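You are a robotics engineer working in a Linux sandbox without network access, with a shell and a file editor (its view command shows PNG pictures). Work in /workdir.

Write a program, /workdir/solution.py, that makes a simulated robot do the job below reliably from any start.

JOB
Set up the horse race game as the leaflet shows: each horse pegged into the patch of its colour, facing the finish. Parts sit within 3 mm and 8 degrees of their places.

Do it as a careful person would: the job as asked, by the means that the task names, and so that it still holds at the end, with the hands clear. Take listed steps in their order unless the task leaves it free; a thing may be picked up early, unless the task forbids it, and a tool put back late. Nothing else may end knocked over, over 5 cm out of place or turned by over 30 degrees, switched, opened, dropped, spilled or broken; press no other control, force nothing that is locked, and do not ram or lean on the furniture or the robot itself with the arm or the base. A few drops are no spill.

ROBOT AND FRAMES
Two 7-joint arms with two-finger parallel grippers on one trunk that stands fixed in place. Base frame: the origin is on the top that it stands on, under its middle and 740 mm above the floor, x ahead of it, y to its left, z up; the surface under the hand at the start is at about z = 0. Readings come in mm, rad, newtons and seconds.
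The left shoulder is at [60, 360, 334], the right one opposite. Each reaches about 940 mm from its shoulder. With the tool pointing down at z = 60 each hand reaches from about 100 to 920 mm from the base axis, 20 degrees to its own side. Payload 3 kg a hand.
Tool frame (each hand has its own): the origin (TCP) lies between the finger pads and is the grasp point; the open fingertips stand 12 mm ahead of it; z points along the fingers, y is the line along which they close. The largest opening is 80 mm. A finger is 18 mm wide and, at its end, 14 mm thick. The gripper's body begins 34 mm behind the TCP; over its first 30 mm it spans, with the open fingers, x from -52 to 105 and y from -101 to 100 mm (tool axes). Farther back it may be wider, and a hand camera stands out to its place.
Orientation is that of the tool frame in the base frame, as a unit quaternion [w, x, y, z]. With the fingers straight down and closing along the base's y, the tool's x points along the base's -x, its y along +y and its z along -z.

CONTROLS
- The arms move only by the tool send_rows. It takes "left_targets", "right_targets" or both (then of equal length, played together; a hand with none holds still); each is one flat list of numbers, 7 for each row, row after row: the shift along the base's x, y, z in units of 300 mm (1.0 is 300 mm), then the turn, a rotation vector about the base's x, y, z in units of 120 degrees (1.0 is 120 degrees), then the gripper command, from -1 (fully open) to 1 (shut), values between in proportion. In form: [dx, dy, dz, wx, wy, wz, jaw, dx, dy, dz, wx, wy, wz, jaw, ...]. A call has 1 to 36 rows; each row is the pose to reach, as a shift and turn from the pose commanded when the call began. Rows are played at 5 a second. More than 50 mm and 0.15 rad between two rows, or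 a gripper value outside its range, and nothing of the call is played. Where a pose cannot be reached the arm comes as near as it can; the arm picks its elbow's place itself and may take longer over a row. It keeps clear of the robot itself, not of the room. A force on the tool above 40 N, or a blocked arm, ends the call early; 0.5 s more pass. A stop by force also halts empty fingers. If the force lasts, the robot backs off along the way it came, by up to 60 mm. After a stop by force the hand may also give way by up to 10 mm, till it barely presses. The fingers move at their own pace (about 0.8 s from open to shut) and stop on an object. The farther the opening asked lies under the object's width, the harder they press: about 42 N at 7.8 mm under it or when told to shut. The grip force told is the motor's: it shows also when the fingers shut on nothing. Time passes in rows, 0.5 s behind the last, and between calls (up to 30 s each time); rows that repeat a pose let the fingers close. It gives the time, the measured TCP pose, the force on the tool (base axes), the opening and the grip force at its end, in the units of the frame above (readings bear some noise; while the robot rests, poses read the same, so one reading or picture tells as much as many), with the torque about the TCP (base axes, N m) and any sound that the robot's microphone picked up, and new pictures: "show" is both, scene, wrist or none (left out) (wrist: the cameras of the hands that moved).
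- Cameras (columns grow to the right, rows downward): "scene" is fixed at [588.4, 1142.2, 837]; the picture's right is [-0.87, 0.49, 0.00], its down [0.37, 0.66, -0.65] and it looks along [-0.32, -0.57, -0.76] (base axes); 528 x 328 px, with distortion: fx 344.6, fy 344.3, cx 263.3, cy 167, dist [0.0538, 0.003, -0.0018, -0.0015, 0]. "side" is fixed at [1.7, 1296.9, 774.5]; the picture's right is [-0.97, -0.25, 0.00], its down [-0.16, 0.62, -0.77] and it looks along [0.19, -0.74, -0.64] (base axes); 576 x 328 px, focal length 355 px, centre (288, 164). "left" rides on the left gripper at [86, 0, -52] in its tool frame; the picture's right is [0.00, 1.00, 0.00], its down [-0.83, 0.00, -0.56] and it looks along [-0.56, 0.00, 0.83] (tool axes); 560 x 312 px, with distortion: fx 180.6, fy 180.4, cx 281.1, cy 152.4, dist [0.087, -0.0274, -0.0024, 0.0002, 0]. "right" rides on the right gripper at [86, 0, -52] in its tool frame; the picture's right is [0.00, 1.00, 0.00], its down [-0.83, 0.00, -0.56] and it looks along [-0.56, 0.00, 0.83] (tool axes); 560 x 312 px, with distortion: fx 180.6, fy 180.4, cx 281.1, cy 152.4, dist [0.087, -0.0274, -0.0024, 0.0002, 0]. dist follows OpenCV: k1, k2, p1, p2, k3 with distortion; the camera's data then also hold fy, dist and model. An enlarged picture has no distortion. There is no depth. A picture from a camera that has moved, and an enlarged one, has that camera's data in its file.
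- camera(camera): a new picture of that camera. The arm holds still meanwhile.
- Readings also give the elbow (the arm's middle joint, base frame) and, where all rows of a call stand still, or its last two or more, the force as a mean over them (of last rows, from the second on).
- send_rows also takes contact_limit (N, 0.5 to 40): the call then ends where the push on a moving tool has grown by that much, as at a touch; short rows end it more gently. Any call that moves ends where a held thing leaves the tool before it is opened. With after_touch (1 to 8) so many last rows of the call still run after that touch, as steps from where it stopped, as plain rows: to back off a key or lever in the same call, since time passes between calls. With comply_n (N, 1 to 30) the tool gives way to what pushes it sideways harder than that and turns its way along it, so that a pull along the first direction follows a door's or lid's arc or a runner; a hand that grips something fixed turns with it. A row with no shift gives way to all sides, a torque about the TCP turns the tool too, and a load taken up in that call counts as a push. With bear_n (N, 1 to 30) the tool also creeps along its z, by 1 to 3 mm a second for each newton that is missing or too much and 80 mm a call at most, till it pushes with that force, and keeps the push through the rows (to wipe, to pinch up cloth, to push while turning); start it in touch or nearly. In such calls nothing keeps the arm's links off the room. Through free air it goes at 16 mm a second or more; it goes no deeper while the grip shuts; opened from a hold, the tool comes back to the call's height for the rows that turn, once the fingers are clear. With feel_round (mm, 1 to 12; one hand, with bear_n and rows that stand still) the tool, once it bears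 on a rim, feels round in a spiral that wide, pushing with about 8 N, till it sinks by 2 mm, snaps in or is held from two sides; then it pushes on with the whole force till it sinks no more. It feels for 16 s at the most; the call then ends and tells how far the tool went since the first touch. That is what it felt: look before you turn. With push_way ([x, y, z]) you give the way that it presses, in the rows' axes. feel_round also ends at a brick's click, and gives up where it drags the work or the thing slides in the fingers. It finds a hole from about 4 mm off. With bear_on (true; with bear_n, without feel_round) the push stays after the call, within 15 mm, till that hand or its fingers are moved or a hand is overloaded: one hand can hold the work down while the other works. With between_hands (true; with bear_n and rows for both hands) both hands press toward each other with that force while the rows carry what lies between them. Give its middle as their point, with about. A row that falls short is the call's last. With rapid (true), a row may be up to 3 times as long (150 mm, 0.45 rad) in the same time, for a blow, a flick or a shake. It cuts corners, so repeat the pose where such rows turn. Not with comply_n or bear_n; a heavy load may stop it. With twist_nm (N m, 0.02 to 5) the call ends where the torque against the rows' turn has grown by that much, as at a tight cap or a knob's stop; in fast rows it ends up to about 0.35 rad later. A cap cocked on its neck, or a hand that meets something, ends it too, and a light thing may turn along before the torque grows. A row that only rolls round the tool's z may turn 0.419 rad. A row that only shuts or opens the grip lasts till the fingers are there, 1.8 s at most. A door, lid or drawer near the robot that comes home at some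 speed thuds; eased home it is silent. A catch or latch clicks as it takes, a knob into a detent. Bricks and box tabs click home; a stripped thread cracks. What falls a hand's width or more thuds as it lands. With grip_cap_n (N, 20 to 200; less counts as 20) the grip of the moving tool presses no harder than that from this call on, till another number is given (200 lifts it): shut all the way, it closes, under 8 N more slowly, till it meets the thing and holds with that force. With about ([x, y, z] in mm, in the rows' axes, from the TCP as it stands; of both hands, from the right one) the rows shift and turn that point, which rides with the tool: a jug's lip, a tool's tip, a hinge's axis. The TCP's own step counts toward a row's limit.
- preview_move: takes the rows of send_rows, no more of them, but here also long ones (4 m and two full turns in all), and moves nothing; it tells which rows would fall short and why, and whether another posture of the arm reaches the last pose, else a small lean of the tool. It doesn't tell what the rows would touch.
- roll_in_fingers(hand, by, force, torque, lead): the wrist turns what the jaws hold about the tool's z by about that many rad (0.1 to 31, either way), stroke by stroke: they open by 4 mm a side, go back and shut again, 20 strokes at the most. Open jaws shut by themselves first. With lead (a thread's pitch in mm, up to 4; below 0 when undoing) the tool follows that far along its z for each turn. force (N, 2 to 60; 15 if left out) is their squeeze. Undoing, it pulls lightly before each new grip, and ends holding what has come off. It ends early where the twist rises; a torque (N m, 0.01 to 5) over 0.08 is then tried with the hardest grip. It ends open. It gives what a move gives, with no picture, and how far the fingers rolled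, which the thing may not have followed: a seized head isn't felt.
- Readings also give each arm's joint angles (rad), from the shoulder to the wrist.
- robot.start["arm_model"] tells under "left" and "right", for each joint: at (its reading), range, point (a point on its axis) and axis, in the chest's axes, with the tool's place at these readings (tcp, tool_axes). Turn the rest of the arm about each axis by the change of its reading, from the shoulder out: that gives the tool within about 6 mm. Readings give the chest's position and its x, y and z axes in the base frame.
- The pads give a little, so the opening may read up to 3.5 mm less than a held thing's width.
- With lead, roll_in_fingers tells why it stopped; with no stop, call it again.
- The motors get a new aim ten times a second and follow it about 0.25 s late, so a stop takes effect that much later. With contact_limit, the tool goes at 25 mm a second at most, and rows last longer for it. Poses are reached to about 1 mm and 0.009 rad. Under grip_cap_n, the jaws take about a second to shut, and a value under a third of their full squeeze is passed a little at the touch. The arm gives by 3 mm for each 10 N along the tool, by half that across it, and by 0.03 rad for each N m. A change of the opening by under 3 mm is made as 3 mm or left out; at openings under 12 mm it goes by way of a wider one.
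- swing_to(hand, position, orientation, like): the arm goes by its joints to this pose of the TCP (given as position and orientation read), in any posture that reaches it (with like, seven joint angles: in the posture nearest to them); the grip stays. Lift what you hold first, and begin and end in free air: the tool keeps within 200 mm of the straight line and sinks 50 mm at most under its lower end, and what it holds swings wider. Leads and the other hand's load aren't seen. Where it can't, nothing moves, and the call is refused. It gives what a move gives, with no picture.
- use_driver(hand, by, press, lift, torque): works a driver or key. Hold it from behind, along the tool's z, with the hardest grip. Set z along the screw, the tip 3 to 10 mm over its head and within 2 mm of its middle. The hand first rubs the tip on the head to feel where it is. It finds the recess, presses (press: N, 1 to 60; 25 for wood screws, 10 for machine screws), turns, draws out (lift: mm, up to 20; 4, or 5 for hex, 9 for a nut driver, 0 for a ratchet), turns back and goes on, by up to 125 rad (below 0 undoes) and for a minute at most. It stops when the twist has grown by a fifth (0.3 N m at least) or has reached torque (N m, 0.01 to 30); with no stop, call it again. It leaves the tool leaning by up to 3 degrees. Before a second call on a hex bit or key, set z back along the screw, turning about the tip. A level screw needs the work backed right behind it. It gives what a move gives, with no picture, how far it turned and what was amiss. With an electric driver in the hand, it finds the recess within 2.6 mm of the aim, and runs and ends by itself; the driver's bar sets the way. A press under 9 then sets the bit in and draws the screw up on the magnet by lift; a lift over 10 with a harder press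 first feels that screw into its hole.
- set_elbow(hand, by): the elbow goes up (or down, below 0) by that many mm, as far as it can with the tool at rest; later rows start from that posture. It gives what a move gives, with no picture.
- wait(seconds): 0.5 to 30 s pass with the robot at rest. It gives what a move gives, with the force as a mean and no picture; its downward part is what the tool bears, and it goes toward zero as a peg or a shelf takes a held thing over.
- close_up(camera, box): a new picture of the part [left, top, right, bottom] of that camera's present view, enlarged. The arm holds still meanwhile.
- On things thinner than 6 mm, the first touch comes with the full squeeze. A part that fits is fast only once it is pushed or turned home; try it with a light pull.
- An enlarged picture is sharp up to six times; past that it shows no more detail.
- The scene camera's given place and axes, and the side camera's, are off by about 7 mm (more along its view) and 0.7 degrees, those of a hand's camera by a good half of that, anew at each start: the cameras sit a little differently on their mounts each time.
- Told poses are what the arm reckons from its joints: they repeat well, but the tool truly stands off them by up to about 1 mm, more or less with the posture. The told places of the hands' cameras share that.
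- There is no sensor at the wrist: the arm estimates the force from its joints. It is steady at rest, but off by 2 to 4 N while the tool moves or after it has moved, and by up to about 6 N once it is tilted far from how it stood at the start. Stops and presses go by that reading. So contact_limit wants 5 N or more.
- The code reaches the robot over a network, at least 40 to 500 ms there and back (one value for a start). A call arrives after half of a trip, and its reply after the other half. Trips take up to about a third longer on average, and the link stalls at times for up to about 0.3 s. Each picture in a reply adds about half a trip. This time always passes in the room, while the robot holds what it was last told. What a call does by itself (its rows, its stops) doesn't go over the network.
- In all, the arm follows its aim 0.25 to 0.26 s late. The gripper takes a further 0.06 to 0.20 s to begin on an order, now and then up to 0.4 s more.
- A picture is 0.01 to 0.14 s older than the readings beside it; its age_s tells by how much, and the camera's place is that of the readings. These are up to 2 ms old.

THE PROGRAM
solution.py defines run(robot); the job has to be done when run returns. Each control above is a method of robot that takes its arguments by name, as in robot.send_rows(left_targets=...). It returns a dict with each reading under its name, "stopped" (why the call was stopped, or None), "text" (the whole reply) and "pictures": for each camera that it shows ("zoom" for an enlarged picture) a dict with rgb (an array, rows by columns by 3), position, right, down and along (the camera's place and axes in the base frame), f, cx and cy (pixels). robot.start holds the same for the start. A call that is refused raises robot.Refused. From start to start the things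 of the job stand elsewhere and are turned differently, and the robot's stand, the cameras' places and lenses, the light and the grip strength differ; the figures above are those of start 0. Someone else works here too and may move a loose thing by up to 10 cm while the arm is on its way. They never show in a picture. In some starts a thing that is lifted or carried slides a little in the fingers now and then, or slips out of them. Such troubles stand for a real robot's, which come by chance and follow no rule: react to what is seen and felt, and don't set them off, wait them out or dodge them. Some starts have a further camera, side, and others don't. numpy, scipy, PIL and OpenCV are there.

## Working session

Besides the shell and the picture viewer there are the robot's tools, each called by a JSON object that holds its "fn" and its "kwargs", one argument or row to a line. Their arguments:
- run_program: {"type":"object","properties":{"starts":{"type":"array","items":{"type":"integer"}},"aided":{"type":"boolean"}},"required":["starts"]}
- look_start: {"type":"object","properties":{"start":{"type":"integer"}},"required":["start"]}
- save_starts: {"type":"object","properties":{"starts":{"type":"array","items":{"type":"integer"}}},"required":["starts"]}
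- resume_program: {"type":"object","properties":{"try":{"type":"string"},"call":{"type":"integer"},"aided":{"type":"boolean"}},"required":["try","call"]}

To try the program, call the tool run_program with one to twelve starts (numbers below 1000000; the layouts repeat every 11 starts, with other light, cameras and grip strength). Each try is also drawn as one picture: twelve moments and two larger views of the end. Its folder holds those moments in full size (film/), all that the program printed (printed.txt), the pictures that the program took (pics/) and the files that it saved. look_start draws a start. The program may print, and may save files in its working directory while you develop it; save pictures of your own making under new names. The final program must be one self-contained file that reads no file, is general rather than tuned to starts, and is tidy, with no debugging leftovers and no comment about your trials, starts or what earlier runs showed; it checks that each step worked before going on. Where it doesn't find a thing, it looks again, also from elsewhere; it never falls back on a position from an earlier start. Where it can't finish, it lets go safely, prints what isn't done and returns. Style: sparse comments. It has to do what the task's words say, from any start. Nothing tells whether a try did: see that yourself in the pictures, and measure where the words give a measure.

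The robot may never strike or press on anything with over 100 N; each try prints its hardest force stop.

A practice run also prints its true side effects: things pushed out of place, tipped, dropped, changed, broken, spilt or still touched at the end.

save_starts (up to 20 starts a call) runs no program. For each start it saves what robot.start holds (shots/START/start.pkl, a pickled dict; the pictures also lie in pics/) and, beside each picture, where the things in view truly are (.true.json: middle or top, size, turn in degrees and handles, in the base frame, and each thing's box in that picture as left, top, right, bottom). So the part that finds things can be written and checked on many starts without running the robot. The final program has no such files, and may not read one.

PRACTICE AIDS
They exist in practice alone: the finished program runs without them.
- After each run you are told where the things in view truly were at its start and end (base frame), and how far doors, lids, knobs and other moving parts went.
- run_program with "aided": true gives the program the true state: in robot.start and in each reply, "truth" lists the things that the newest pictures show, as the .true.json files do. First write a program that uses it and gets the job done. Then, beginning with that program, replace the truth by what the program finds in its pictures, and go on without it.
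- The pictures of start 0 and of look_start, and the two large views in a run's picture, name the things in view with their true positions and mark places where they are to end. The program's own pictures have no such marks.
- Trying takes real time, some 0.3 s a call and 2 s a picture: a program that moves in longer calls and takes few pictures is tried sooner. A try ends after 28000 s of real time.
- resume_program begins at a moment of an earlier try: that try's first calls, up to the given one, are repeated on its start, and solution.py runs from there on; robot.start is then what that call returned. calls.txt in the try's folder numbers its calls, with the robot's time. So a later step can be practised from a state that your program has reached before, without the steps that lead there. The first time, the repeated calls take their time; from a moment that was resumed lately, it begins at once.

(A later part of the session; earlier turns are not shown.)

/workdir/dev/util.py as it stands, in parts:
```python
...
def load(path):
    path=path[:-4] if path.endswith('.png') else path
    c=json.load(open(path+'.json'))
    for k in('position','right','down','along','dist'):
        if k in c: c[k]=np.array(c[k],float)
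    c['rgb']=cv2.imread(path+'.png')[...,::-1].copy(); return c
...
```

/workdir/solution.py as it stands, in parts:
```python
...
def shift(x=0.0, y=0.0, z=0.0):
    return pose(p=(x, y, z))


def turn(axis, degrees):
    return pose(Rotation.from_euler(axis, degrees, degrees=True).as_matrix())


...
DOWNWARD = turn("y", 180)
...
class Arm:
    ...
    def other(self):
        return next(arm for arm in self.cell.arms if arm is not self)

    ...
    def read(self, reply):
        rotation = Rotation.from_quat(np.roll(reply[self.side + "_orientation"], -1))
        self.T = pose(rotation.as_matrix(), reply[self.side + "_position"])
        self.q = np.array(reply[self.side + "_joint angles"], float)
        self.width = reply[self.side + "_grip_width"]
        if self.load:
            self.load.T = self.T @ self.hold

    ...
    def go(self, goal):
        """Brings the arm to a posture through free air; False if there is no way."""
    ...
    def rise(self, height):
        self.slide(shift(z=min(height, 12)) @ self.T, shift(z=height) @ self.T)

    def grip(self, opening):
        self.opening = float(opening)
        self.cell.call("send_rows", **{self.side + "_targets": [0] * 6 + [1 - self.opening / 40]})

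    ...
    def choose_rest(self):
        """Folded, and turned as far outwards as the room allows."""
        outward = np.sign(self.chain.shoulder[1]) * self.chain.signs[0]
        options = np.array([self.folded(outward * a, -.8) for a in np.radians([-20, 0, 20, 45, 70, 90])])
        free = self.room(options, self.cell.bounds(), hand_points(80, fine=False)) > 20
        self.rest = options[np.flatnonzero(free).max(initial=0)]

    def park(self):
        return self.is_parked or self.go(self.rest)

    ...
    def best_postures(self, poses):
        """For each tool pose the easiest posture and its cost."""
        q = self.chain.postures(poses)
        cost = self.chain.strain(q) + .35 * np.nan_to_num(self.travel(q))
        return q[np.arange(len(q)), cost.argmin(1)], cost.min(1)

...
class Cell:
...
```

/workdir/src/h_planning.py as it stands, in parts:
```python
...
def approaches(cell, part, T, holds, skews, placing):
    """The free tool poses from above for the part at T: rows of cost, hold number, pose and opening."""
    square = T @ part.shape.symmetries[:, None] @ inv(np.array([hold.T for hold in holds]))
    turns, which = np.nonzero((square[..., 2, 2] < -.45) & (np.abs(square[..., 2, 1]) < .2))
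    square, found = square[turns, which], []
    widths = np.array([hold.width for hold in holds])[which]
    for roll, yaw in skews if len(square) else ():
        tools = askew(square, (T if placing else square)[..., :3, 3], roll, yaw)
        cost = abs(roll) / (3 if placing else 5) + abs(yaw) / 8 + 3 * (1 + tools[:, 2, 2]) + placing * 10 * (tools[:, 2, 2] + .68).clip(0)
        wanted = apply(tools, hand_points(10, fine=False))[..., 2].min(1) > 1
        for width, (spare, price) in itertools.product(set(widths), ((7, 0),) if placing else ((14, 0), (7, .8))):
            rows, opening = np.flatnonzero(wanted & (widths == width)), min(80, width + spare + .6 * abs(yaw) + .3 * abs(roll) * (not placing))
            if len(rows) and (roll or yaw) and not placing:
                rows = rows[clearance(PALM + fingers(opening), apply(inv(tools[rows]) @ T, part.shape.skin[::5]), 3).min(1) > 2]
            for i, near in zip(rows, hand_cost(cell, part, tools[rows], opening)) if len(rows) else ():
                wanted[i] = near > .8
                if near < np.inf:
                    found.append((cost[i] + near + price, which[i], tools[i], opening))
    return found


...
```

```bash
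cd /workdir && cat src/j_job.py; cat dev/wrap.py dev/mk.sh dev/both.sh dev/p5.py dev/p6.py dev/world.py dev/ed.py
```

```text
# ---------------------------------------------------------------- handling the parts

TOUCH, BOARD_DRIFT = 8, 8
HELD_FAST, HELD_LOOSELY = (1, .6, 1, .8, .5, .8), (5, .6, 5, .8, 8, .8)


def inspect(arm, part):
    """Fits a resting part to a new picture: the picture, and its pose there or None."""
    view = arm.look(part.shape.corners(part.T, 18))
    T, support = refine(part.shape, part.T, [view], on_level(part.shape, part.T, .6), blockers=arm.cell.obstructions(part))
    return view, T if support > BORNE_OUT and part.shape.offset(T, part.T) < 8 else None


def gauge(arm, view):
    """Measures how the held part lies between the fingers; it counts as slid only where that fits clearly better."""
    part, blockers = arm.load, arm.cell.obstructions(arm.load)

    def fit(slack, x=0, z=0, pitch=0):
        start = view.tool @ shift(x, 0, z) @ turn("y", pitch) @ arm.grasp
        T, support = refine(part.shape, start, [view], slack, view.tool, blockers=blockers)
        return support, inv(view.tool) @ T

    support, hold = fit(HELD_FAST)
    slips = [(0, 0, 0), (4, 0, 0), (-4, 0, 0), (0, 4, 0), (0, -4, 0), (0, 0, 7), (0, 0, -7)]
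    if support < BORNE_OUT + .1:
        slips += list(lattice((0, -9, 9), (0, -9, 9), (0, -14, 14, -28, 28)))
    better, slid = max((fit(HELD_LOOSELY, *slip) for slip in slips), key=lambda pair: pair[0])
    if better > max(support + .06, BORNE_OUT):
        arm.take(part, slid)
    elif support > BORNE_OUT:
        arm.hold = hold
    part.T = arm.T @ arm.hold


def close_on(arm, hold):
    """Shuts the fingers; True if what they have is as wide as meant."""
    opening = arm.opening
    arm.grip(0)
    if -4.5 < arm.width - hold.width < 3:
        return True
    arm.grip(opening)
    return False


def pick(cell, part, station):
    arm = station.arm
    arm.other.park()
    arm.grip(station.opening)
    arm.approach(station.q, up=RISE)
    view, seen = inspect(arm, part)
    if seen is None:
        return hunt(cell, part, [view])
    target = seen @ inv(part.T) @ station.T @ inv(view.tool) @ arm.T
    arm.slide(shift(z=RISE - 8) @ target, target, contact_limit=TOUCH)
    if arm.T[2, 3] - target[2, 3] > 3.5 or not close_on(arm, station.hold):
        arm.rise(RISE)
        arm.barred.append(station.q)
        part.known = False
        raise Halt(f"the {part.name} was missed")
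    arm.take(part, station.hold.T)
    arm.rise(RISE)
    gauge(arm, arm.look(part.shape.corners(part.T, 12)))


def hand_over(cell, part, meeting):
    giver, taker = meeting.giver, meeting.taker
    taker.park()
    taker.grip(meeting.hold.width + 14)
    giver.approach(meeting.giving)
    taker.approach(meeting.taking, back=BACK_OFF)
    planned = giver.hold
    gauge(giver, giver.look(part.shape.corners(part.T, 12)))
    if part.shape.offset(planned, giver.hold) > 5:
        return
    view = taker.look(part.shape.corners(part.T, 15))
    seen, support = refine(part.shape, part.T, [view], (2, 2, 2, .6, .6, .6), giver.T)
    target = (seen if support > BORNE_OUT else part.T) @ inv(planned) @ meeting.T @ inv(view.tool) @ taker.T
    taker.slide(target @ shift(z=8 - BACK_OFF), target, contact_limit=TOUCH)
    if np.linalg.norm((taker.T - target)[:3, 3]) > 3.5 or not close_on(taker, meeting.hold):
        taker.slide(taker.T @ shift(z=-BACK_OFF), contact_limit=2 * TOUCH)
        taker.barred.append(meeting.taking)
        raise Halt(f"the {part.name} was not handed over")
    giver.load = None
    taker.take(part, inv(meeting.T) @ planned)
    giver.grip(giver.width + 11)
    giver.slide(giver.T @ shift(z=-BACK_OFF), contact_limit=2 * TOUCH)
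    giver.park()
    gauge(taker, taker.look(part.shape.corners(part.T, 12)))


def aim(arm, seat):
    """The tool pose that brings the held part to a pose on the board, by one picture of both."""
    cell, part = arm.cell, arm.load
    view = arm.look(np.vstack([part.shape.corners(part.T, 6), part.shape.corners(cell.board.T @ seat, 30)]))
    gauge(arm, view)
    blockers = cell.part_solids()
    board, support = refine(BOARD, cell.board.T, [view], (5, 5, 1, .15, .15, 2), blockers=blockers, most=900)
    if support < BORNE_OUT or np.linalg.norm(((board - cell.board.T) @ seat)[:3, 3]) > BOARD_DRIFT:
        arm.rise(RISE)
        find_board(cell)
        raise Halt("the board was not where it had been")
    cell.move_floor(cell.board, shift(*board[:2, 3], cell.board.T[2, 3]) @ turn("z", heading(board[:3, 0])))
    return board @ seat @ inv(arm.hold) @ inv(view.tool) @ arm.T


def height_over(arm, target):
    """How far the higher end of the held part is from being down."""
    ends = apply(arm.hold, arm.load.shape.corners())
    return (apply(arm.T, ends) - apply(target, ends))[:, 2].max()


def insert(arm, target):
    """Lowers the held part onto its place, feeling for the holes if it stands on their rims; True once it is down."""
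    arm.slide(shift(z=PEG + 3) @ target, shift(z=-4) @ target, step=4, contact_limit=6)
    if 3 < height_over(arm, target) < PEG + 4:
        arm.feel_down()
    return height_over(arm, target) < 4


def release(arm, opening):
    arm.load = None
    arm.grip(opening)
    arm.rise(RISE)


def place(cell, part, slot, station):
    arm = station.arm
    seat = inv(cell.board.T) @ station.T @ station.hold.T
    arm.other.park()
    arm.approach(station.q, up=RISE)
    target = aim(arm, seat)
    for _ in range(3):
        if part.shape.offset(station.hold.T, arm.hold) > 5:
            return arm.rise(max(0, target[2, 3] + RISE - arm.T[2, 3]))
        arm.slide(shift(z=max(0, PEG + 5 - height_over(arm, target))) @ arm.T, shift(z=PEG + 9) @ target, contact_limit=2 * TOUCH)
        target = aim(arm, seat)
        if insert(arm, target):
            release(arm, station.opening)
            part.T = cell.board.T @ slot
            part.known = check_seat(cell, part, part.T, [arm.look(part.shape.corners(part.T, 18))])
            return
    arm.rise(RISE)
    arm.barred.append(station.q)
    raise Halt(f"the {part.name} did not go in")


def set_aside(cell, arm):
    """Lays the held part down on a free spot of the table."""
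    part, things, opening = arm.load, cell.solids(arm.load), min(80, arm.width + 14)
    rests, spots, rng = resting_poses(part.shape, [0]), table_spots(cell), np.random.default_rng(len(arm.barred))
    poses = np.array([shift(x, y) @ turn("z", rng.uniform(0, 360)) @ rng.choice(rests) @ rng.choice(part.shape.symmetries)
                      for x, y, _ in rng.choice(spots, 3000)])
    tools = poses @ inv(arm.hold)
    free = (tools[:, 2, 2] < -.4) & (clearance(things[1:] + KEEP_OFF, apply(poses, part.shape.hull)).min(1) > 15)
    tools = tools[free & (clearance(things, apply(tools, hand_points(opening, fine=False))).min(1) > 1)][:200]
    q, cost = arm.free_postures(tools, shift(z=RISE) @ tools, things, arm.other.berth(arm.other.rest))
    if not np.isfinite(cost).any():
        raise Halt(f"there is no room to lay down the {part.name}")
    arm.other.park()
    arm.approach(q[cost.argmin()], up=RISE)
    put_down(arm)


def put_down(arm):
    """Lowers the held part till it bears on something, and lets go."""
    part = arm.load
    arm.slide(shift(z=-apply(part.T, part.shape.hull)[:, 2].min() - 5) @ arm.T, contact_limit=6)
    part.known = False
    release(arm, min(80, arm.width + 14))


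# ---------------------------------------------------------------- the job

def choose(cell, name, goal):
    """The part of this name that is easiest to bring to the goal, and the way; strays on the board come first."""
    parts = [part for part in cell.parts if part.name == name and not cell.is_seated(part)]
    parts = [part for part in parts if cell.holder(part)] or parts
    if not any(part.known for part in parts):
        hunt(cell, parts[0])
    best = np.inf, [], None
    for part in sorted((part for part in parts if part.known), key=lambda part: np.linalg.norm(part.centre - goal[:3, 3])):
        if best[0] > HANDOVER_COST + 2:
            cost, steps = plan(cell, part, goal)
            best = min(best, (cost - 30 * cell.stands_on(part, cell.board), steps, part), key=lambda way: way[0])
    if not best[1]:
        raise Halt(f"there is no way to bring the {name} to its place")
    return best[2], best[1]


def advance(cell, name, slot):
    """Takes the next step towards having a part in this slot."""
    for part in cell.parts:
        if part.T is not None and not part.known:
            return hunt(cell, part)
    part, steps = choose(cell, name, cell.board.T @ slot)
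    if not cell.holder(part):
        pick(cell, part, steps[0])
    elif len(steps) > 2:
        hand_over(cell, part, steps[1])
    else:
        place(cell, part, slot, steps[1])


def attempt(step, *arguments):
    try:
        step(*arguments)
    except Halt as trouble:
        print("Setback:", trouble)
        return False
    return True


def fill(cell, name, slot):
    """Works at a slot till it is filled or too much has gone wrong, and ends with empty hands."""
    for arm in cell.arms:
        arm.barred.clear()
    setbacks = 0
    for _ in range(24):
        if not cell.is_filled(name, slot) and setbacks < 5:
            setbacks += not attempt(advance, cell, name, slot)
    for arm in cell.arms:
        for _ in range(3):
            if arm.load:
                attempt(set_aside, cell, arm)
        if arm.load:
            attempt(put_down, arm)


def review(cell):
    """Checks the board and each part on it from above."""
    seated = [part for part in cell.parts if cell.is_seated(part)]
    views = tour(cell, np.array([part.centre for part in seated])) if seated else []
    for view in views:
        board, support = refine(BOARD, cell.board.T, [view], on_level(BOARD, cell.board.T), most=900, blockers=cell.part_solids())
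        if support > BORNE_OUT and BOARD.offset(board, cell.board.T) < BOARD_DRIFT:
            view.remount(inv(view.told) @ cell.board.T @ inv(board) @ view.T)
        else:
            find_board(cell)
    for part in seated:
        part.known = check_seat(cell, part, part.T, views)


def run(robot):
    cell = Cell(robot)
    try:
        get_ready(cell)
        for _ in range(3):
            for name, slot in cell.unfilled():
                if name != "beam" or all(step[0] != "post" for step in cell.unfilled()):
                    fill(cell, name, slot)
            attempt(review, cell)
            if not cell.unfilled():
                break
    except (Halt, robot.Refused) as trouble:
        print("Stopped:", trouble)
    for arm in cell.arms:
        attempt(arm.park)
    undone = ", ".join(name for name, _ in cell.unfilled())
    print(f"Not set up: {undone}" if undone else "The game is set up.")


# DEV
import pickle,time,sys,io,traceback
np.set_printoptions(precision=1,suppress=True,linewidth=220)
def _show(way):
    if not way[1]: return 'NO WAY'
    o=f'{way[0]:.1f}'
    for st in way[1]:
        if isinstance(st,Station):
            if st.T is None: continue
            o+=f' [{st.arm.side[0]} c{st.cost:.1f} tilt{angle(st.T[:3,2],-Z_AXIS):.0f} roll{np.degrees(np.arcsin(st.T[2,1])):.0f} at{inv(st.hold.T)[:3,3].round()} w{st.hold.width:.0f}+{st.opening-st.hold.width:.0f}]'
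        else: o+=f' <meet {st.giver.chain.frames(st.giving)[0,6,:3,3].round()} w{st.hold.width:.0f}>'
    return o
_K=np.array([1,1,1,57.3,57.3,57.3])
class _Rec:
    def __init__(s,robot,log):
        s.robot,s.start,s.Refused,s.log,s.n,s.t=robot,robot.start,robot.Refused,log,0,0
        s.out=open('rec.pkl','wb'); pickle.dump(robot.start,s.out); s.truth=[]
    def __getattr__(s,name):
        def f(**k):
            s.n+=1
            if s.n>1300: s.log('CALL CAP'); raise RuntimeError('call cap')
            try: r=getattr(s.robot,name)(**k)
            except s.Refused as e:
                pickle.dump((name,k,str(e)),s.out); s.log('  REFUSED',name,k.get('hand'),np.array(k.get('position',0)),str(e)[:160]); raise
            q=dict(r); q['pictures']={c:dict(p,rgb=cv2.imencode('.png',p['rgb'])[1].tobytes()) for c,p in r.get('pictures',{}).items()}
            pickle.dump((name,k,q),s.out); s.out.flush(); s.t=r.get('t',s.t); s.truth=r.get('truth') or s.truth
            if name=='send_rows' and r['stopped']:
                sd='left' if 'left_targets' in k else 'right'
                s.log('   rows',sd[0],len(k[sd+'_targets'])//7,np.array(r[sd+'_position']),'F',np.array(r[sd+'_force']),'w',r[sd+'_grip_width'],str(r['stopped']).split('):')[-1][:50])
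            if name=='swing_to' and r['stopped']: s.log('   SWING STOPPED',r['text'][:300])
            for line in r.get('text','').split('\n'):
                if 'sound' in line.lower() or 'heard' in line.lower(): s.log('   SOUND',line[:200])
            return r
        return f
_run=run
def run(robot):
    G=globals(); file=open('log.txt','w'); t0=time.process_time()
    def log(*a): print(f'{R.n:4d} {R.t:6.1f} {time.process_time()-t0:4.0f}',*a,file=file,flush=True)
    R=_Rec(robot,log); depth=[]; sup=[]; held=[]
    def tr(name,centre):
        ts=[t for t in R.truth if name in t['name']]
        if not ts: return ''
        t=min(ts,key=lambda t:np.linalg.norm(centre-t['centre'])); return f"| true {np.array(t['centre'])-centre} yaw {t['yaw']} tilt {t.get('tilt')}"
    def hook(name,before=None,after=None):
        f=G[name]
        def g(*a,**k):
            if before: before(*a,**k)
            depth.append(name)
            try: r=f(*a,**k)
            except Halt as e:
                if len(depth)<3: log('HALT in',name,e)
                raise
            finally: depth.pop()
            if after: after(r,*a,**k)
            return r
        G[name]=g
    names={HORSE:'horse',FENCE:'fence',CUP:'cup',POST:'post',BEAM:'beam',BOARD:'board'}
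    def refined(r,shape,T,views,*a,**k):
        sup.append(r[1])
        if depth and depth[-1] in('inspect','aim','hand_over','review'):
            v=views[0]; ax=v.tool if depth[-1]=='gauge' else EYE; C=apply(r[0],shape.centre)
            d=np.r_[(C-apply(T,shape.centre))@ax[:3,:3],untwist(r[0]@inv(T))[3:]@ax[:3,:3]*57.3]
            log('    fit',depth[-1],names[shape],f'{r[1]:.2f}',d,f'yaw {heading(r[0][:3,0]):.1f} tilt {angle(r[0][:3,2],Z_AXIS):.1f}',tr(names[shape],C))
    hook('refine',None,refined)
    hook('glimpse_board',None,lambda r,c:log('glimpse',round(r.score,2),r.T is not None and (r.T[:2,3],round(heading(r.T[:3,0])))))
    hook('find_board',None,lambda r,c:log('board',len(r),c.board.T[:3,3],round(heading(c.board.T[:3,0]),1)))
    hook('align_camera',None,lambda r,a,*_:log('align',a.side,r,untwist(a.mount)*_K,a.cell.board.T[:3,3],round(heading(a.cell.board.T[:3,0]),1)))
    hook('tour',None,lambda r,*a,**k:log('tour',[v.eye for v in r]))
    hook('search',None,lambda r,th,*a,**k:log('   search',th.name,[(round(float(f.score),2),*apply(f.T,th.shape.centre).round().astype(int).tolist()) for f in r[:5]]))
    hook('is_doubtful',None,lambda r,th,*a:r and log('   doubtful',th.name))
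    hook('take_stock',None,lambda r,c,v:log('stock; missing',[p.name for p in c.parts+c.blocks if not p.known],c.leaflet.T is not None))
    hook('hunt',lambda c,p,*a:log('HUNT',p.name))
    hook('plan',None,lambda r,c,p,g:log(' plan',p.name,p.centre,_show(r)))
    hook('fill',lambda c,n,s:log('=== ',n,s[:3,3]))
    for n in('pick','hand_over','place'): hook(n,(lambda n:lambda *a:log(' ',n))(n))
    for n in('inspect','aim'): hook(n)
    hook('close_on',None,lambda r,a,h:log('   closed',r,a.width,h.width))
    hook('insert',None,lambda r,a,t:log('   INSERT',r,round(height_over(a,t),1),(a.T-t)[:3,3]))
    def gauged(r,a,v):
        d=a.hold@inv(a.grasp); C=a.load.centre
        log('    gauge',' '.join(f'{s:.2f}' for s in sup[:8]),f'n{len(sup)} {max(sup):.2f}','SLID' if a.grasp is not held[0] else '',(a.hold-held[0])[:3,3],(untwist(a.hold@inv(held[0]))*_K)[3:],f'tilt {angle(a.load.T[:3,2],Z_AXIS):.1f}',tr(names[a.load.shape],C))
    def gauging(a,v): sup.clear(); held[:]=[a.grasp]
    hook('gauge',gauging,gauged)
    hook('check_seat',lambda *a:sup.clear(),lambda r,c,p,seat,v:log('    seat',p.name,r,p.T is seat,' '.join(f'{s:.2f}' for s in sup),tr(names[p.shape],apply(seat,p.shape.centre))))
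    hook('review',lambda c:log('REVIEW')); hook('set_aside',lambda *a:log('SET ASIDE'))
    _run(R); log('end')
#!/bin/sh
cd /workdir; cat src/a_geometry.py src/b_shapes.py src/b2_models.py src/c_kinematics.py src/d_vision.py src/d2_matching.py src/g_finding.py src/e_motion.py src/f_cell.py src/h_planning.py src/i_survey.py src/j_job.py "$@" > solution.py
#!/bin/sh
export OMP_NUM_THREADS=1 OPENBLAS_NUM_THREADS=1 OPENCV_FOR_THREADS_NUM=1
(python3 $1 0 1 2 3 4 5 6 > /tmp/a.txt 2>&1 & python3 $1 7 8 9 10 11 19 30 > /tmp/b.txt 2>&1; wait; cat /tmp/a.txt /tmp/b.txt) | sed 's/np.float[0-9]*//g; s/array//g'
exec(open('/workdir/dev/show.py').read())
MORE=('h_planning',)
exec(open('/workdir/dev/world.py').read())
t0=time.time(); print([len(holds_of(s)) for s in GRIP_SPOTS],time.time()-t0)
for s in [int(a) for a in sys.argv[1:]]:
    if s in(0,8,30): continue
    c=world(s); left=list(c.parts); print('start',s,c.board.T[:2,3]); T0=time.time()
    for n,G in SLOTS:
        t0=time.time(); ways=[(plan(c,p,c.board.T@G),p) for p in sorted([p for p in left if p.name==n],key=lambda p:np.linalg.norm(p.centre-(c.board.T@G)[:3,3]))[:2]]
        w,p=min(ways,key=lambda x:x[0][0]); left.remove(p)
        if w[0]>9: print('  ',n,apply(p.T,p.shape.centre).round(),show(c,p,w),f'{time.time()-t0:.1f}s',flush=True)
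        p.T=c.board.T@G
    print('   time',round(time.time()-T0))
exec(open('/workdir/dev/show.py').read())
MORE=('h_planning',)
exec(open('/workdir/dev/world.py').read())
c=world(int(sys.argv[1])); left=list(c.parts); print(c.board.T[:3,3],heading(c.board.T[:3,0]))
for k,(n,G) in enumerate(SLOTS):
    p=[p for p in left if p.name==n][0]; left.remove(p)
    if k in(8,9,12):
        goal=c.board.T@G; holds=holds_of(p.shape); print(n,goal[:3,3])
        for b in (0,1):
            found=approaches(c,p,goal,holds,SKEWS[b],True); tools=np.array([r[2] for r in found])
            X=apply(tools,hand_points(20)); g=np.array([clearance(S,X,60).min(1) for S in(COLUMNS,FEET)]).T
            print(b,len(found))
            for i in np.argsort(-g.min(1))[:5]: print('  ',g[i].round(),round(found[i][0],1),'tilt',round(angle(tools[i,:3,2],-Z_AXIS)),tools[i,:3,3].round(),tools[i,:3,2],inv(holds[found[i][1]].T)[:3,3].round(),[a.free_postures(tools[i:i+1],shift(z=RISE)@tools[i:i+1],c.solids(p),a.other.berth(a.other.rest))[1].round(1) for a in c.arms],[a.chain.strain(a.chain.postures(tools[i:i+1])).min().round(1) for a in c.arms])
    p.T=c.board.T@G
exec(open('/workdir/dev/data.py').read())
def world(s):
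    d=data(s); c=Cell(Fake(d['start'])); tr=truths(d); get=lambda n:[t for t in tr if n in t['name']]
    b=get('board')[0]; c.board.T=shift(*b['centre'][:2],22)@turn('z',b['yaw'])
    t=get('leaflet')[0]; c.leaflet.T=shift(*t['centre'][:2],0)@turn('z',t['yaw']+90)@shift(-96.5)
    for k,n in zip(c.blocks,('horse block','fence block')): t=get(n)[0]; k.T=shift(*t['centre'][:2],20)@turn('z',t['yaw'])
    G=pickle.load(open('/workdir/dev/cache/G.pkl','rb'))[s]
    for p in c.parts:
        i=[i for i,g in enumerate(G) if p.name in g[0]][0]; T=G.pop(i)[2]; C=apply(T,p.shape.centre)
        T=min((shift(*C[:2])@turn('z',heading(T[:3,0]))@R for R in [shift(z=f-apply(turn('x',tl)@shift(*-p.shape.centre),p.shape.skin)[:,2].min())@turn('x',tl)@shift(*-p.shape.centre) for f in(0,10,22) for tl in list(p.shape.stances)+[-90,-87]]),key=lambda U:np.abs(U-T).sum())
        p.T=T; p.known=True
    c.board.known=True
    for a in c.arms: a.choose_rest(); a.q=a.rest; a.T=a.chain.frames(a.q)[0,6]
    c.surveyed=True
    return c
exec(open('/workdir/dev/show.py').read())
def sub(f,a,b,n=1):
    s=open('/workdir/src/'+f+'.py').read(); assert s.count(a)>=1,(f,a); assert n!=1 or s.count(a)==1,(f,a,s.count(a)); open('/workdir/src/'+f+'.py','w').write(s.replace(a,b))
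def between(f,a,b,new):
    s=open('/workdir/src/'+f+'.py').read(); i=s.index(a); j=s.index(b,i) if b else len(s); open('/workdir/src/'+f+'.py','w').write(s[:i]+new+s[j:])
```

```bash
cd /workdir && cp -r src src_bak4 && sed -i 's/square\[..., 2, 2\] < -.45/square[..., 2, 2] < -.2/' src/h_planning.py && python3 dev/p6.py 4 2>&1 | sed 's/np.float[0-9]*//g; s/array//g'; cat dev/probe2.py | head -60; cat dev/data.py dev/show.py
```

```text
[310. 385.  22.] -91.0
fence [189.83 491.11  22.  ]
0 174
   [60. 60.] 2.3 tilt 45 [190. 518.  44.] [-0.01 -0.71 -0.71] [-27.   0.  22.] [([2.3]), ([inf])] [(0.2), (inf)]
   [60. 60.] 1.1 tilt 45 [190. 521.  47.] [-0.01 -0.71 -0.71] [-30.   0.  25.] [([2.2]), ([inf])] [(0.2), (inf)]
   [60. 60.] 1.1 tilt 30 [190. 515.  41.] [-0.01 -0.5  -0.87] [-24.   0.  19.] [([3.8]), ([inf])] [(1.2), (inf)]
   [60. 60.] 0.4 tilt 30 [190. 517.  45.] [-0.01 -0.5  -0.87] [-26.   0.  23.] [([3.]), ([inf])] [(1.3), (inf)]
   [60. 60.] 0.4 tilt 30 [190. 519.  48.] [-0.01 -0.5  -0.87] [-28.   0.  26.] [([2.9]), ([inf])] [(1.4), (inf)]
1 937
   [60. 60.] 2.4 tilt 45 [193. 521.  53.] [-0.06 -0.71 -0.71] [30.  0. 31.] [([1.5]), ([inf])] [(0.1), (inf)]
   [60. 60.] 2.3 tilt 30 [188. 495.  48.] [ 0.05 -0.5  -0.86] [-4.  0. 26.] [([inf]), ([inf])] [(2.9), (inf)]
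   [60. 60.] 2.8 tilt 45 [189. 539.  41.] [ 0.04 -0.71 -0.71] [-48.   0.  19.] [([0.6]), ([inf])] [(0.2), (inf)]
   [60. 60.] 1.4 tilt 16 [192. 515.  47.] [-0.07 -0.26 -0.96] [24.  0. 25.] [([inf]), ([inf])] [(3.0), (inf)]
   [60. 60.] 1.4 tilt 16 [192. 516.  51.] [-0.07 -0.26 -0.96] [25.  0. 29.] [([inf]), ([inf])] [(3.2), (inf)]
fence [187.6  363.13  22.  ]
0 265
   [ 8. 25.] 3.4 tilt 60 [187. 308.  51.] [ 0.02  0.87 -0.5 ] [55.  0. 29.] [([inf]), ([inf])] [(0.8), (3.9)]
   [ 4. 24.] 3.6 tilt 60 [187. 311.  49.] [ 0.02  0.87 -0.5 ] [52.  0. 27.] [([inf]), ([inf])] [(0.8), (3.9)]
   [ 1. 24.] 4.0 tilt 60 [187. 315.  47.] [ 0.02  0.87 -0.5 ] [48.  0. 25.] [([inf]), ([inf])] [(0.8), (3.9)]
   [-1. 24.] 0.9 tilt 45 [187. 309.  53.] [ 0.01  0.71 -0.71] [54.  0. 31.] [([inf]), ([inf])] [(5.0), (1.1)]
   [-2. 24.] 0.9 tilt 45 [187. 309.  47.] [ 0.01  0.71 -0.71] [54.  0. 25.] [([inf]), ([inf])] [(4.3), (1.2)]
1 1314
   [13. 35.] 6.4 tilt 60 [191. 308.  51.] [-0.05  0.87 -0.5 ] [55.  0. 29.] [([inf]), ([inf])] [(0.6), (2.8)]
   [10. 30.] 4.9 tilt 60 [189. 308.  51.] [-0.02  0.87 -0.5 ] [55.  0. 29.] [([inf]), ([inf])] [(0.7), (3.3)]
   [10. 34.] 6.7 tilt 60 [190. 311.  49.] [-0.05  0.87 -0.5 ] [52.  0. 27.] [([inf]), ([inf])] [(0.6), (2.8)]
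   [ 8. 25.] 3.4 tilt 60 [187. 308.  51.] [ 0.02  0.87 -0.5 ] [55.  0. 29.] [([inf]), ([inf])] [(0.8), (3.9)]
   [ 7. 34.] 3.6 tilt 46 [191. 309.  53.] [-0.09  0.71 -0.7 ] [54.  0. 31.] [([inf]), ([inf])] [(2.4), (0.8)]
post [185.99 271.15  22.  ]
0 2060
   [60. 60.] 6.4 tilt 75 [190. 270.  90.] [-0.93  0.27 -0.26] [ 4.  0. 68.] [([0.5]), ([0.6])] [(0.2), (0.5)]
   [60. 60.] 3.4 tilt 60 [186. 271.  54.] [-0.74  0.45 -0.5 ] [-0.  0. 32.] [([0.8]), ([0.6])] [(0.2), (0.6)]
   [60. 60.] 0.9 tilt 45 [191. 268.  60.] [-0.61  0.36 -0.71] [ 6.  0. 38.] [([1.6]), ([0.4])] [(0.4), (0.4)]
   [60. 60.] 0.9 tilt 45 [192. 269.  85.] [-0.68  0.19 -0.71] [ 6.  0. 63.] [([1.8]), ([0.3])] [(1.4), (0.3)]
   [60. 60.] 3.3 tilt 60 [186. 271.  79.] [-0.83  0.24 -0.5 ] [-0.  0. 57.] [([1.3]), ([0.4])] [(0.3), (0.4)]
1 10159
   [60. 60.] 9.1 tilt 75 [188. 262.  88.] [-0.95 -0.2  -0.26] [ 0.  0. 67.] [([1.7]), ([1.4])] [(0.2), (0.4)]
   [60. 60.] 2.2 tilt 45 [186. 265.  92.] [-0.58  0.41 -0.71] [ 3.  0. 70.] [([0.8]), ([0.5])] [(0.8), (0.5)]
   [60. 60.] 8.4 tilt 75 [193. 266.  70.] [-0.92  0.28 -0.26] [ 8.  0. 48.] [([inf]), ([inf])] [(0.1), (0.5)]
   [60. 60.] 8.4 tilt 75 [189. 267.  69.] [-0.92  0.28 -0.26] [ 4.  0. 47.] [([inf]), ([inf])] [(0.1), (0.5)]
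   [60. 60.] 8.5 tilt 75 [185. 268.  68.] [-0.92  0.28 -0.26] [ 0.  0. 46.] [([inf]), ([inf])] [(0.1), (0.5)]


# PROBE
import pickle,time
def run(robot):
    cell=Cell(robot); L,Rr=cell.arms; rng=np.random.default_rng(1); out=open('probe.pkl','wb'); t0=time.time()
    log=open('log.txt','w')
    room=[TABLE,Box((715,-2000,0),(900,2000,1200)),Box((-500,500,0),(900,2000,1200)),Box((-100,-2000,0),(900,40,58)),
          Box((470,-2000,0),(900,-230,285)),Box((150,-2000,0),(900,-700,125))]
    Arm.surroundings=lambda a:room+STAND+a.other.berth()
    P=hand_points(80,False)
    def gap(a,q,solids,own=False):
        fr=a.chain.frames(q); b=a.chain.balls(fr); k=ELBOW if own else UPPER_ARM
        return np.minimum(clearance(solids,apply(fr[:,6],P),150).min(1),(clearance(solids,b[:,k:],220)-BALLS[k:,4]).min(1))
    def selfgap(a,q):
        fr=a.chain.frames(q); b=a.chain.balls(fr); X=apply(fr[:,6],P); g=[]
        for i in range(WRIST-1):
            g.append(np.linalg.norm(X-b[:,i,None],axis=-1)-BALLS[i,4])
            if i<ELBOW: g.append(np.linalg.norm(b[:,WRIST:]-b[:,i,None],axis=-1)-BALLS[i,4]-BALLS[WRIST:,4])
        return np.hstack(g).min(1)
    def robotgap(a,q): return np.minimum(np.minimum(gap(a,q,STAND,True),gap(a,q,a.other.body())),selfgap(a,q)+10)
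    def swing(a,q,cat):
        T=a.chain.frames(q)[0,6]; row=dict(cat=cat,side=a.side,q0=a.q.copy(),q=q.copy(),qo=a.other.q.copy(),w=a.width,wo=a.other.width)
        try:
            r=cell.call('swing_to',hand=a.side,position=T[:3,3].tolist(),like=q.tolist(),orientation=np.roll(Rotation.from_matrix(T[:3,:3]).as_quat(),1).tolist())
            row.update(ok=True,q1=a.q.copy(),stopped=r['stopped'])
        except robot.Refused as e:
            row.update(ok=False,why=str(e))
            try: row['preview']=robot.preview_move(**a.rows(T[None]))['text']
            except robot.Refused as e: row['preview']='REF '+str(e)
        pickle.dump(row,out); out.flush(); return row['ok']
    Arm.swing=lambda a,q:swing(a,q,'go')
    def fresh(a,lo,hi,n=600):
        T=np.array([shift(*rng.uniform(lo,hi))@turn('z',rng.uniform(0,360))@turn('y',rng.choice([0,rng.uniform(0,55)]))@turn('z',rng.uniform(0,360))@DOWNWARD for _ in range(n)])
        q=a.chain.postures(T); s=a.chain.strain(q); k=s.argmin(1); q=q[np.arange(n),k]; return q[s.min(1)<3]
    def near(a,n=150):
        T=np.array([shift(*rng.normal(0,28,3))@a.T@twist(np.r_[0,0,0,rng.normal(0,[.12,.12,.4])]) for _ in range(n)])
        T=T[T[:,2,2]<-.5]; q=a.chain.postures(T); d=np.nan_to_num(np.linalg.norm(q-a.q,axis=2),nan=9)+rng.uniform(0,.25,q.shape[:2])
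        q=q[np.arange(len(T)),d.argmin(1)]; return q[d.min(1)<1.1]
    def walk(a,cat,lo,hi,rounds,steps,top=75):
        for _ in range(rounds):
            q=fresh(a,lo,hi); g=robotgap(a,q); q=q[(g>55)&(g<95)&(gap(a,q,room)>40)]
            if not any(a.go(x) for x in q[:3]): continue
            for _ in range(steps):
                q=near(a)
                if not len(q): break
                p=a.chain.frames(q)[:,6,:3,3]; q=q[(a.chain.slack(q).min(1)>.2)&(gap(a,q,room)>35)&(p>np.array(lo)-40).all(1)&(p<np.array(hi)+40).all(1)]
                if not len(q): break
                x=q[np.abs(robotgap(a,q)-rng.uniform(8,top)).argmin()]; path=np.linspace(a.q,x,8)
                if gap(a,path,room).min()>25 and robotgap(a,path).min()>5: swing(a,x,cat)
            print(cat,round(time.time()-t0),file=log,flush=True)
    for a in cell.arms:
        if a.T[2,3]<335: a.rise(335-a.T[2,3])
    L.rest=L.folded(np.radians(20),-.8)
    print(Rr.go(Rr.folded(-np.pi/2,-.8)),file=log,flush=True)
    walk(L,'own',(40,60,50),(300,400,220),14,14,55)
    walk(L,'trunk',(20,-150,100),(220,150,330),10,14,55)
    walk(L,'other90',(80,-480,100),(380,-150,330),22,14)
    L.go(L.folded(0,-.8))
    # joint limits
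LIBS=('a_geometry','b_shapes','b2_models','c_kinematics','d_vision','d2_matching','e_motion','f_cell')+tuple(globals().get('MORE',()))
exec(open('/workdir/dev/lib.py').read())
RUNS={int(p.split('start')[1]):p for p in sorted(glob.glob('/workdir/runs/011_*')+glob.glob('/workdir/runs/012_*')+glob.glob('/workdir/runs/014_*')) if os.path.exists(p+'/data.pkl')}
def data(s): return pickle.load(open(RUNS[s]+'/data.pkl','rb'))
class Fake:
    Refused=Exception
    def __init__(s,start): s.start=start
def setarms(c,p):
    for a,q,T,w in zip(c.arms,p['q'],p['T'],p['w']): a.q,a.T,a.width=q,T,w
def mkview(c,p):
    setarms(c,p)
    if p['side'] is None:
        v=View(p['pic'],colour_cast(p['pic']['rgb']),EYE,STAND+c.arms[0].body()+c.arms[1].body())
    else:
        a=c.arms[p['side']=='right']; v=View(p['pic'],colour_cast(a.lens['rgb']),EYE if a.mount is None else a.mount); v.blockers=a.blockers(v.tool)
    v.raw=p['pic']['rgb']; v.side=p['side']; return v
def truths(d):
    o={}
    for t in d['truth'].values():
        if any(w in t['name'] for w in('horse','fence','post','cup','beam','race')): o[(t['name'],tuple(np.round(np.array(t['centre'])/8)))]=t
    return list(o.values())
def scene(s):
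    d=data(s); c=Cell(Fake(d['start'])); tr=truths(d)
    b=[t for t in tr if 'board' in t['name']][0]; B=shift(*b['centre'][:2],22)@turn('z',b['yaw'])
    f=f'/workdir/dev/cache/cal{s}.pkl'
    if not os.path.exists(f):
        o={}
        for a in c.arms:
            vs=[mkview(c,p) for p in d['cal'][a.side]]
            o[a.side]=calibrate(vs,B)[:2] if len(vs)>1 else (EYE,B)
        pickle.dump(o,open(f,'wb'))
    o=pickle.load(open(f,'rb'))
    for a in c.arms: a.mount=o[a.side][0]
    c.board.T=o['left' if B[1,3]>0 else 'right'][1]
    return d,c,tr,[mkview(c,p) for p in d['survey']]
def show(c,p,way):
    if not way[1]: return 'NO WAY'
    o=f'{way[0]:.1f}'
    for st in way[1]:
        if isinstance(st,Station):
            if st.T is None: continue
            o+=f' [{st.arm.side[0]} c{st.cost:.1f} tilt{angle(st.T[:3,2],-Z_AXIS):.0f} roll{np.degrees(np.arcsin(st.T[2,1])):.0f} at{inv(st.hold.T)[:3,3].round()} w{st.hold.width:.0f}+{st.opening-st.hold.width:.0f}]'
        else: o+=f' <meet {st.giver.chain.frames(st.giving)[0,6,:3,3].round()} w{st.hold.width:.0f}>'
    return o
```

```bash
cd /workdir && sed -i 's/square\[..., 2, 2\] < -.2)/square[..., 2, 2] < -.45)/' src/h_planning.py && diff -r src src_bak4; ls runs | tail -20; cat dev/s3.py | head -40; python3 - <<'E'
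import pickle,glob,collections
f=glob.glob('/workdir/runs/018*/probe.pkl')[0]
rows=[]
with open(f,'rb') as h:
    while True:
        try: rows.append(pickle.load(h))
        except EOFError: break
n=0
for r in rows:
    if isinstance(r,dict) and not r.get('ok',True) and r['cat'] in('own','other90') and n<8:
        n+=1; print(r['cat'],r['why'][:200],'|',r['preview'][:400])
E
```

```text
011_start0
011_start8
012_start1
012_start19
012_start2
012_start5
012_start7
013_start10
014_start10
014_start11
014_start3
014_start30
014_start4
014_start6
014_start9
015_start3
016_start3
017_start0
017_start8
018_start8
import pickle,numpy as np,collections
np.set_printoptions(precision=1,suppress=True,linewidth=250)
D,MN,ON=pickle.load(open('/workdir/dev/cache/probeG.pkl','rb'))
ok=np.array([r['G'][1:].min(0) for r in D if r['ok']]); lo=ok.min(0)
cols=[j for j in range(len(ON)) if lo[:,j].min()<70]
print(' '*8+' '.join(f'{ON[j][-7:]:>7}' for j in cols))
for i,m in enumerate(MN):
    if lo[i].min()<70: print(f'{m:8}'+' '.join(f'{lo[i,j]:7.0f}' if lo[i,j]<70 else '      .' for j in cols))
seen=[];C=collections.Counter()
for r in D:
    if r['ok'] or any(np.abs(r['q']-s).max()<.03 for s in seen): continue
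    seen.append(r['q']); g=r['G'][1:].min(0); d=np.where(g<90,g-lo,99); o=np.argsort(d.ravel())[:3]; o2=np.argsort(g.ravel())[:1]
    f=lambda k:f'{MN[k//len(ON)]}-{ON[k%len(ON)]} {g.ravel()[k]:.0f}/{lo.ravel()[k]:.0f}'
    print(r['cat'],r['side'][0],'ROWS' if 'every' in r['preview'] else '',f(o2[0]),'|',', '.join(f(k) for k in o if d.ravel()[k]<3))
own it found no way there; nothing moved | every row is in reach
own it found no way there; nothing moved | every row is in reach
own it found no way there; nothing moved | every row is in reach
own it found no way there; nothing moved | every row is in reach
own it found no way there; nothing moved | every row is in reach
own it found no way there; nothing moved | left hand would fall short: row 1 (row 1: the arm would meet the robot's body; short by 20.0 mm and 0.209 rad; no clear posture reaches the last pose from here; it does with the tool turned by [-0.105, 0.244, 0.035] rad about the base axes)
own it found no way there; nothing moved | left hand would fall short: row 1 (row 1: the arm would meet the robot's body; short by 81.0 mm and 0.367 rad; no clear posture reaches the last pose from here; it does with the tool turned by [-0.14, 0.227, 0.0] rad about the base axes)
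own it found no way there; nothing moved | left hand would fall short: row 1 (row 1: the arm would meet the robot's body; short by 31.0 mm and 0.14 rad; no clear posture reaches the last pose from here; it does with the tool turned by [-0.035, 0.262, 0.035] rad about the base axes)
```

```bash
cd /workdir && cat > dev/probe3.py <<'E'


# PROBE
import pickle,re
def run(robot):
    cell=Cell(robot); L,Rr=cell.arms; out=[]; log=open('log.txt','w')
    cell.board.T=shift(310,385,22)@turn('z',-91); cell.board.known=True
    for a in cell.arms:
        if a.T[2,3]<335: a.rise(335-a.T[2,3])
    for a in cell.arms: a.choose_rest(); a.park()
    def tool(x,y,z,tilt,roll=0,flip=0,yaw=0):
        return shift(x,y,z)@turn('z',yaw)@turn('y',roll)@turn('x',tilt)@turn('z',90+180*flip)@DOWNWARD
    for a in (Rr,L):
        a.other.park(); a.grip(17)
        for sgn in (1,-1):
            for flip in (0,1):
                q,c=a.best_postures(np.array([tool(270,360-sgn*55,230,sgn*45,0,flip)]))
                T=tool(270,360-sgn*55,230,sgn*45,0,flip)
                up=T[2,0]>0
                print(a.side,sgn,flip,c,'camera up',up,file=log,flush=True)
                if not up or c[0]>9 or not a.go(q[0]): continue
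                for tilt,dy,z,roll in [(t,d,z,r) for t,d,z in ((60,52,51),(45,52,53),(30,52,53),(0,0,50),(0,50,50),(0,90,50),(60,20,51),(60,80,51),(45,52,100)) for r in (0,8)]:
                    xs=np.r_[260,np.arange(228,158,-2.)]
                    poses=np.array([tool(x,360-sgn*dy,z,sgn*tilt,roll,flip) for x in xs])
                    text=robot.preview_move(**a.rows(poses))['text']
                    out.append(dict(side=a.side,sgn=sgn,tilt=tilt,dy=dy,z=z,roll=roll,poses=poses,text=text,q=a.q.copy(),qo=a.other.q.copy()))
                    print('  ',tilt,dy,z,roll,text[:330],file=log,flush=True)
    pickle.dump(out,open('probe.pkl','wb'))
E
dev/mk.sh dev/probe3.py && python3 -c "import ast;ast.parse(open('solution.py').read())"
```

```text
(no output)
```

{"fn": "run_program", "kwargs": {
  "starts": [4],
  "aided": true
}}

```text
start 4: the program ran to its end; ended at 50 s after 72 calls; force stops 0; side effects: none; picture: runs/019_start4/film.png
truly, at the start (base frame, mm): race track board middle [310.0, 385.0, 11.0], turned -91.0 degrees; red horse middle [527.0, 663.0, 25.0], turned -47.0 degrees; blue horse middle [157.0, 776.0, 25.0], turned -36.0 degrees; yellow horse middle [250.0, 637.0, 35.0], turned -90.0 degrees; purple horse middle [484.0, 814.0, 25.0], turned -153.0 degrees; orange horse middle [59.0, 637.0, 25.0], turned -143.0 degrees; black horse middle [377.0, 809.0, 25.0], turned 11.0 degrees; white fence middle [225.0, 102.0, 30.0], turned -90.0 degrees; white fence middle [270.0, 102.0, 30.0], turned -90.0 degrees; white fence middle [315.0, 102.0, 30.0], turned -90.0 degrees; white fence middle [549.0, 97.0, 20.0], turned 47.0 degrees; striped post middle [415.0, 150.0, 58.0], turned -90.0 degrees; striped post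 middle [415.0, 102.0, 58.0], turned -90.0 degrees; little gold cup middle [129.0, 180.0, 25.0], turned 147.0 degrees; finish beam middle [274.0, -6.0, 13.0], turned -89.0 degrees; vanilla ring donut middle [399.0, -86.0, 18.0], turned -82.0 degrees
truly, at the end (base frame, mm): race track board middle [310.0, 385.0, 11.0], turned -91.0 degrees; red horse middle [527.0, 663.0, 25.0], turned -47.0 degrees; blue horse middle [157.0, 776.0, 25.0], turned -36.0 degrees; yellow horse middle [250.0, 637.0, 35.0], turned -90.0 degrees; purple horse middle [484.0, 814.0, 25.0], turned -153.0 degrees; orange horse middle [59.0, 637.0, 25.0], turned -143.0 degrees; black horse middle [377.0, 809.0, 25.0], turned 11.0 degrees; white fence middle [225.0, 102.0, 30.0], turned -90.0 degrees; white fence middle [270.0, 102.0, 30.0], turned -90.0 degrees; white fence middle [315.0, 102.0, 30.0], turned -90.0 degrees; white fence middle [549.0, 97.0, 20.0], turned 47.0 degrees; striped post middle [415.0, 150.0, 58.0], turned -90.0 degrees; striped post middle [415.0, 102.0, 58.0], turned -90.0 degrees; little gold cup middle [129.0, 180.0, 25.0], turned 147.0 degrees; finish beam middle [274.0, -6.0, 13.0], turned -89.0 degrees; horse block middle [325.0, 680.0, 10.0], turned -90.0 degrees
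```

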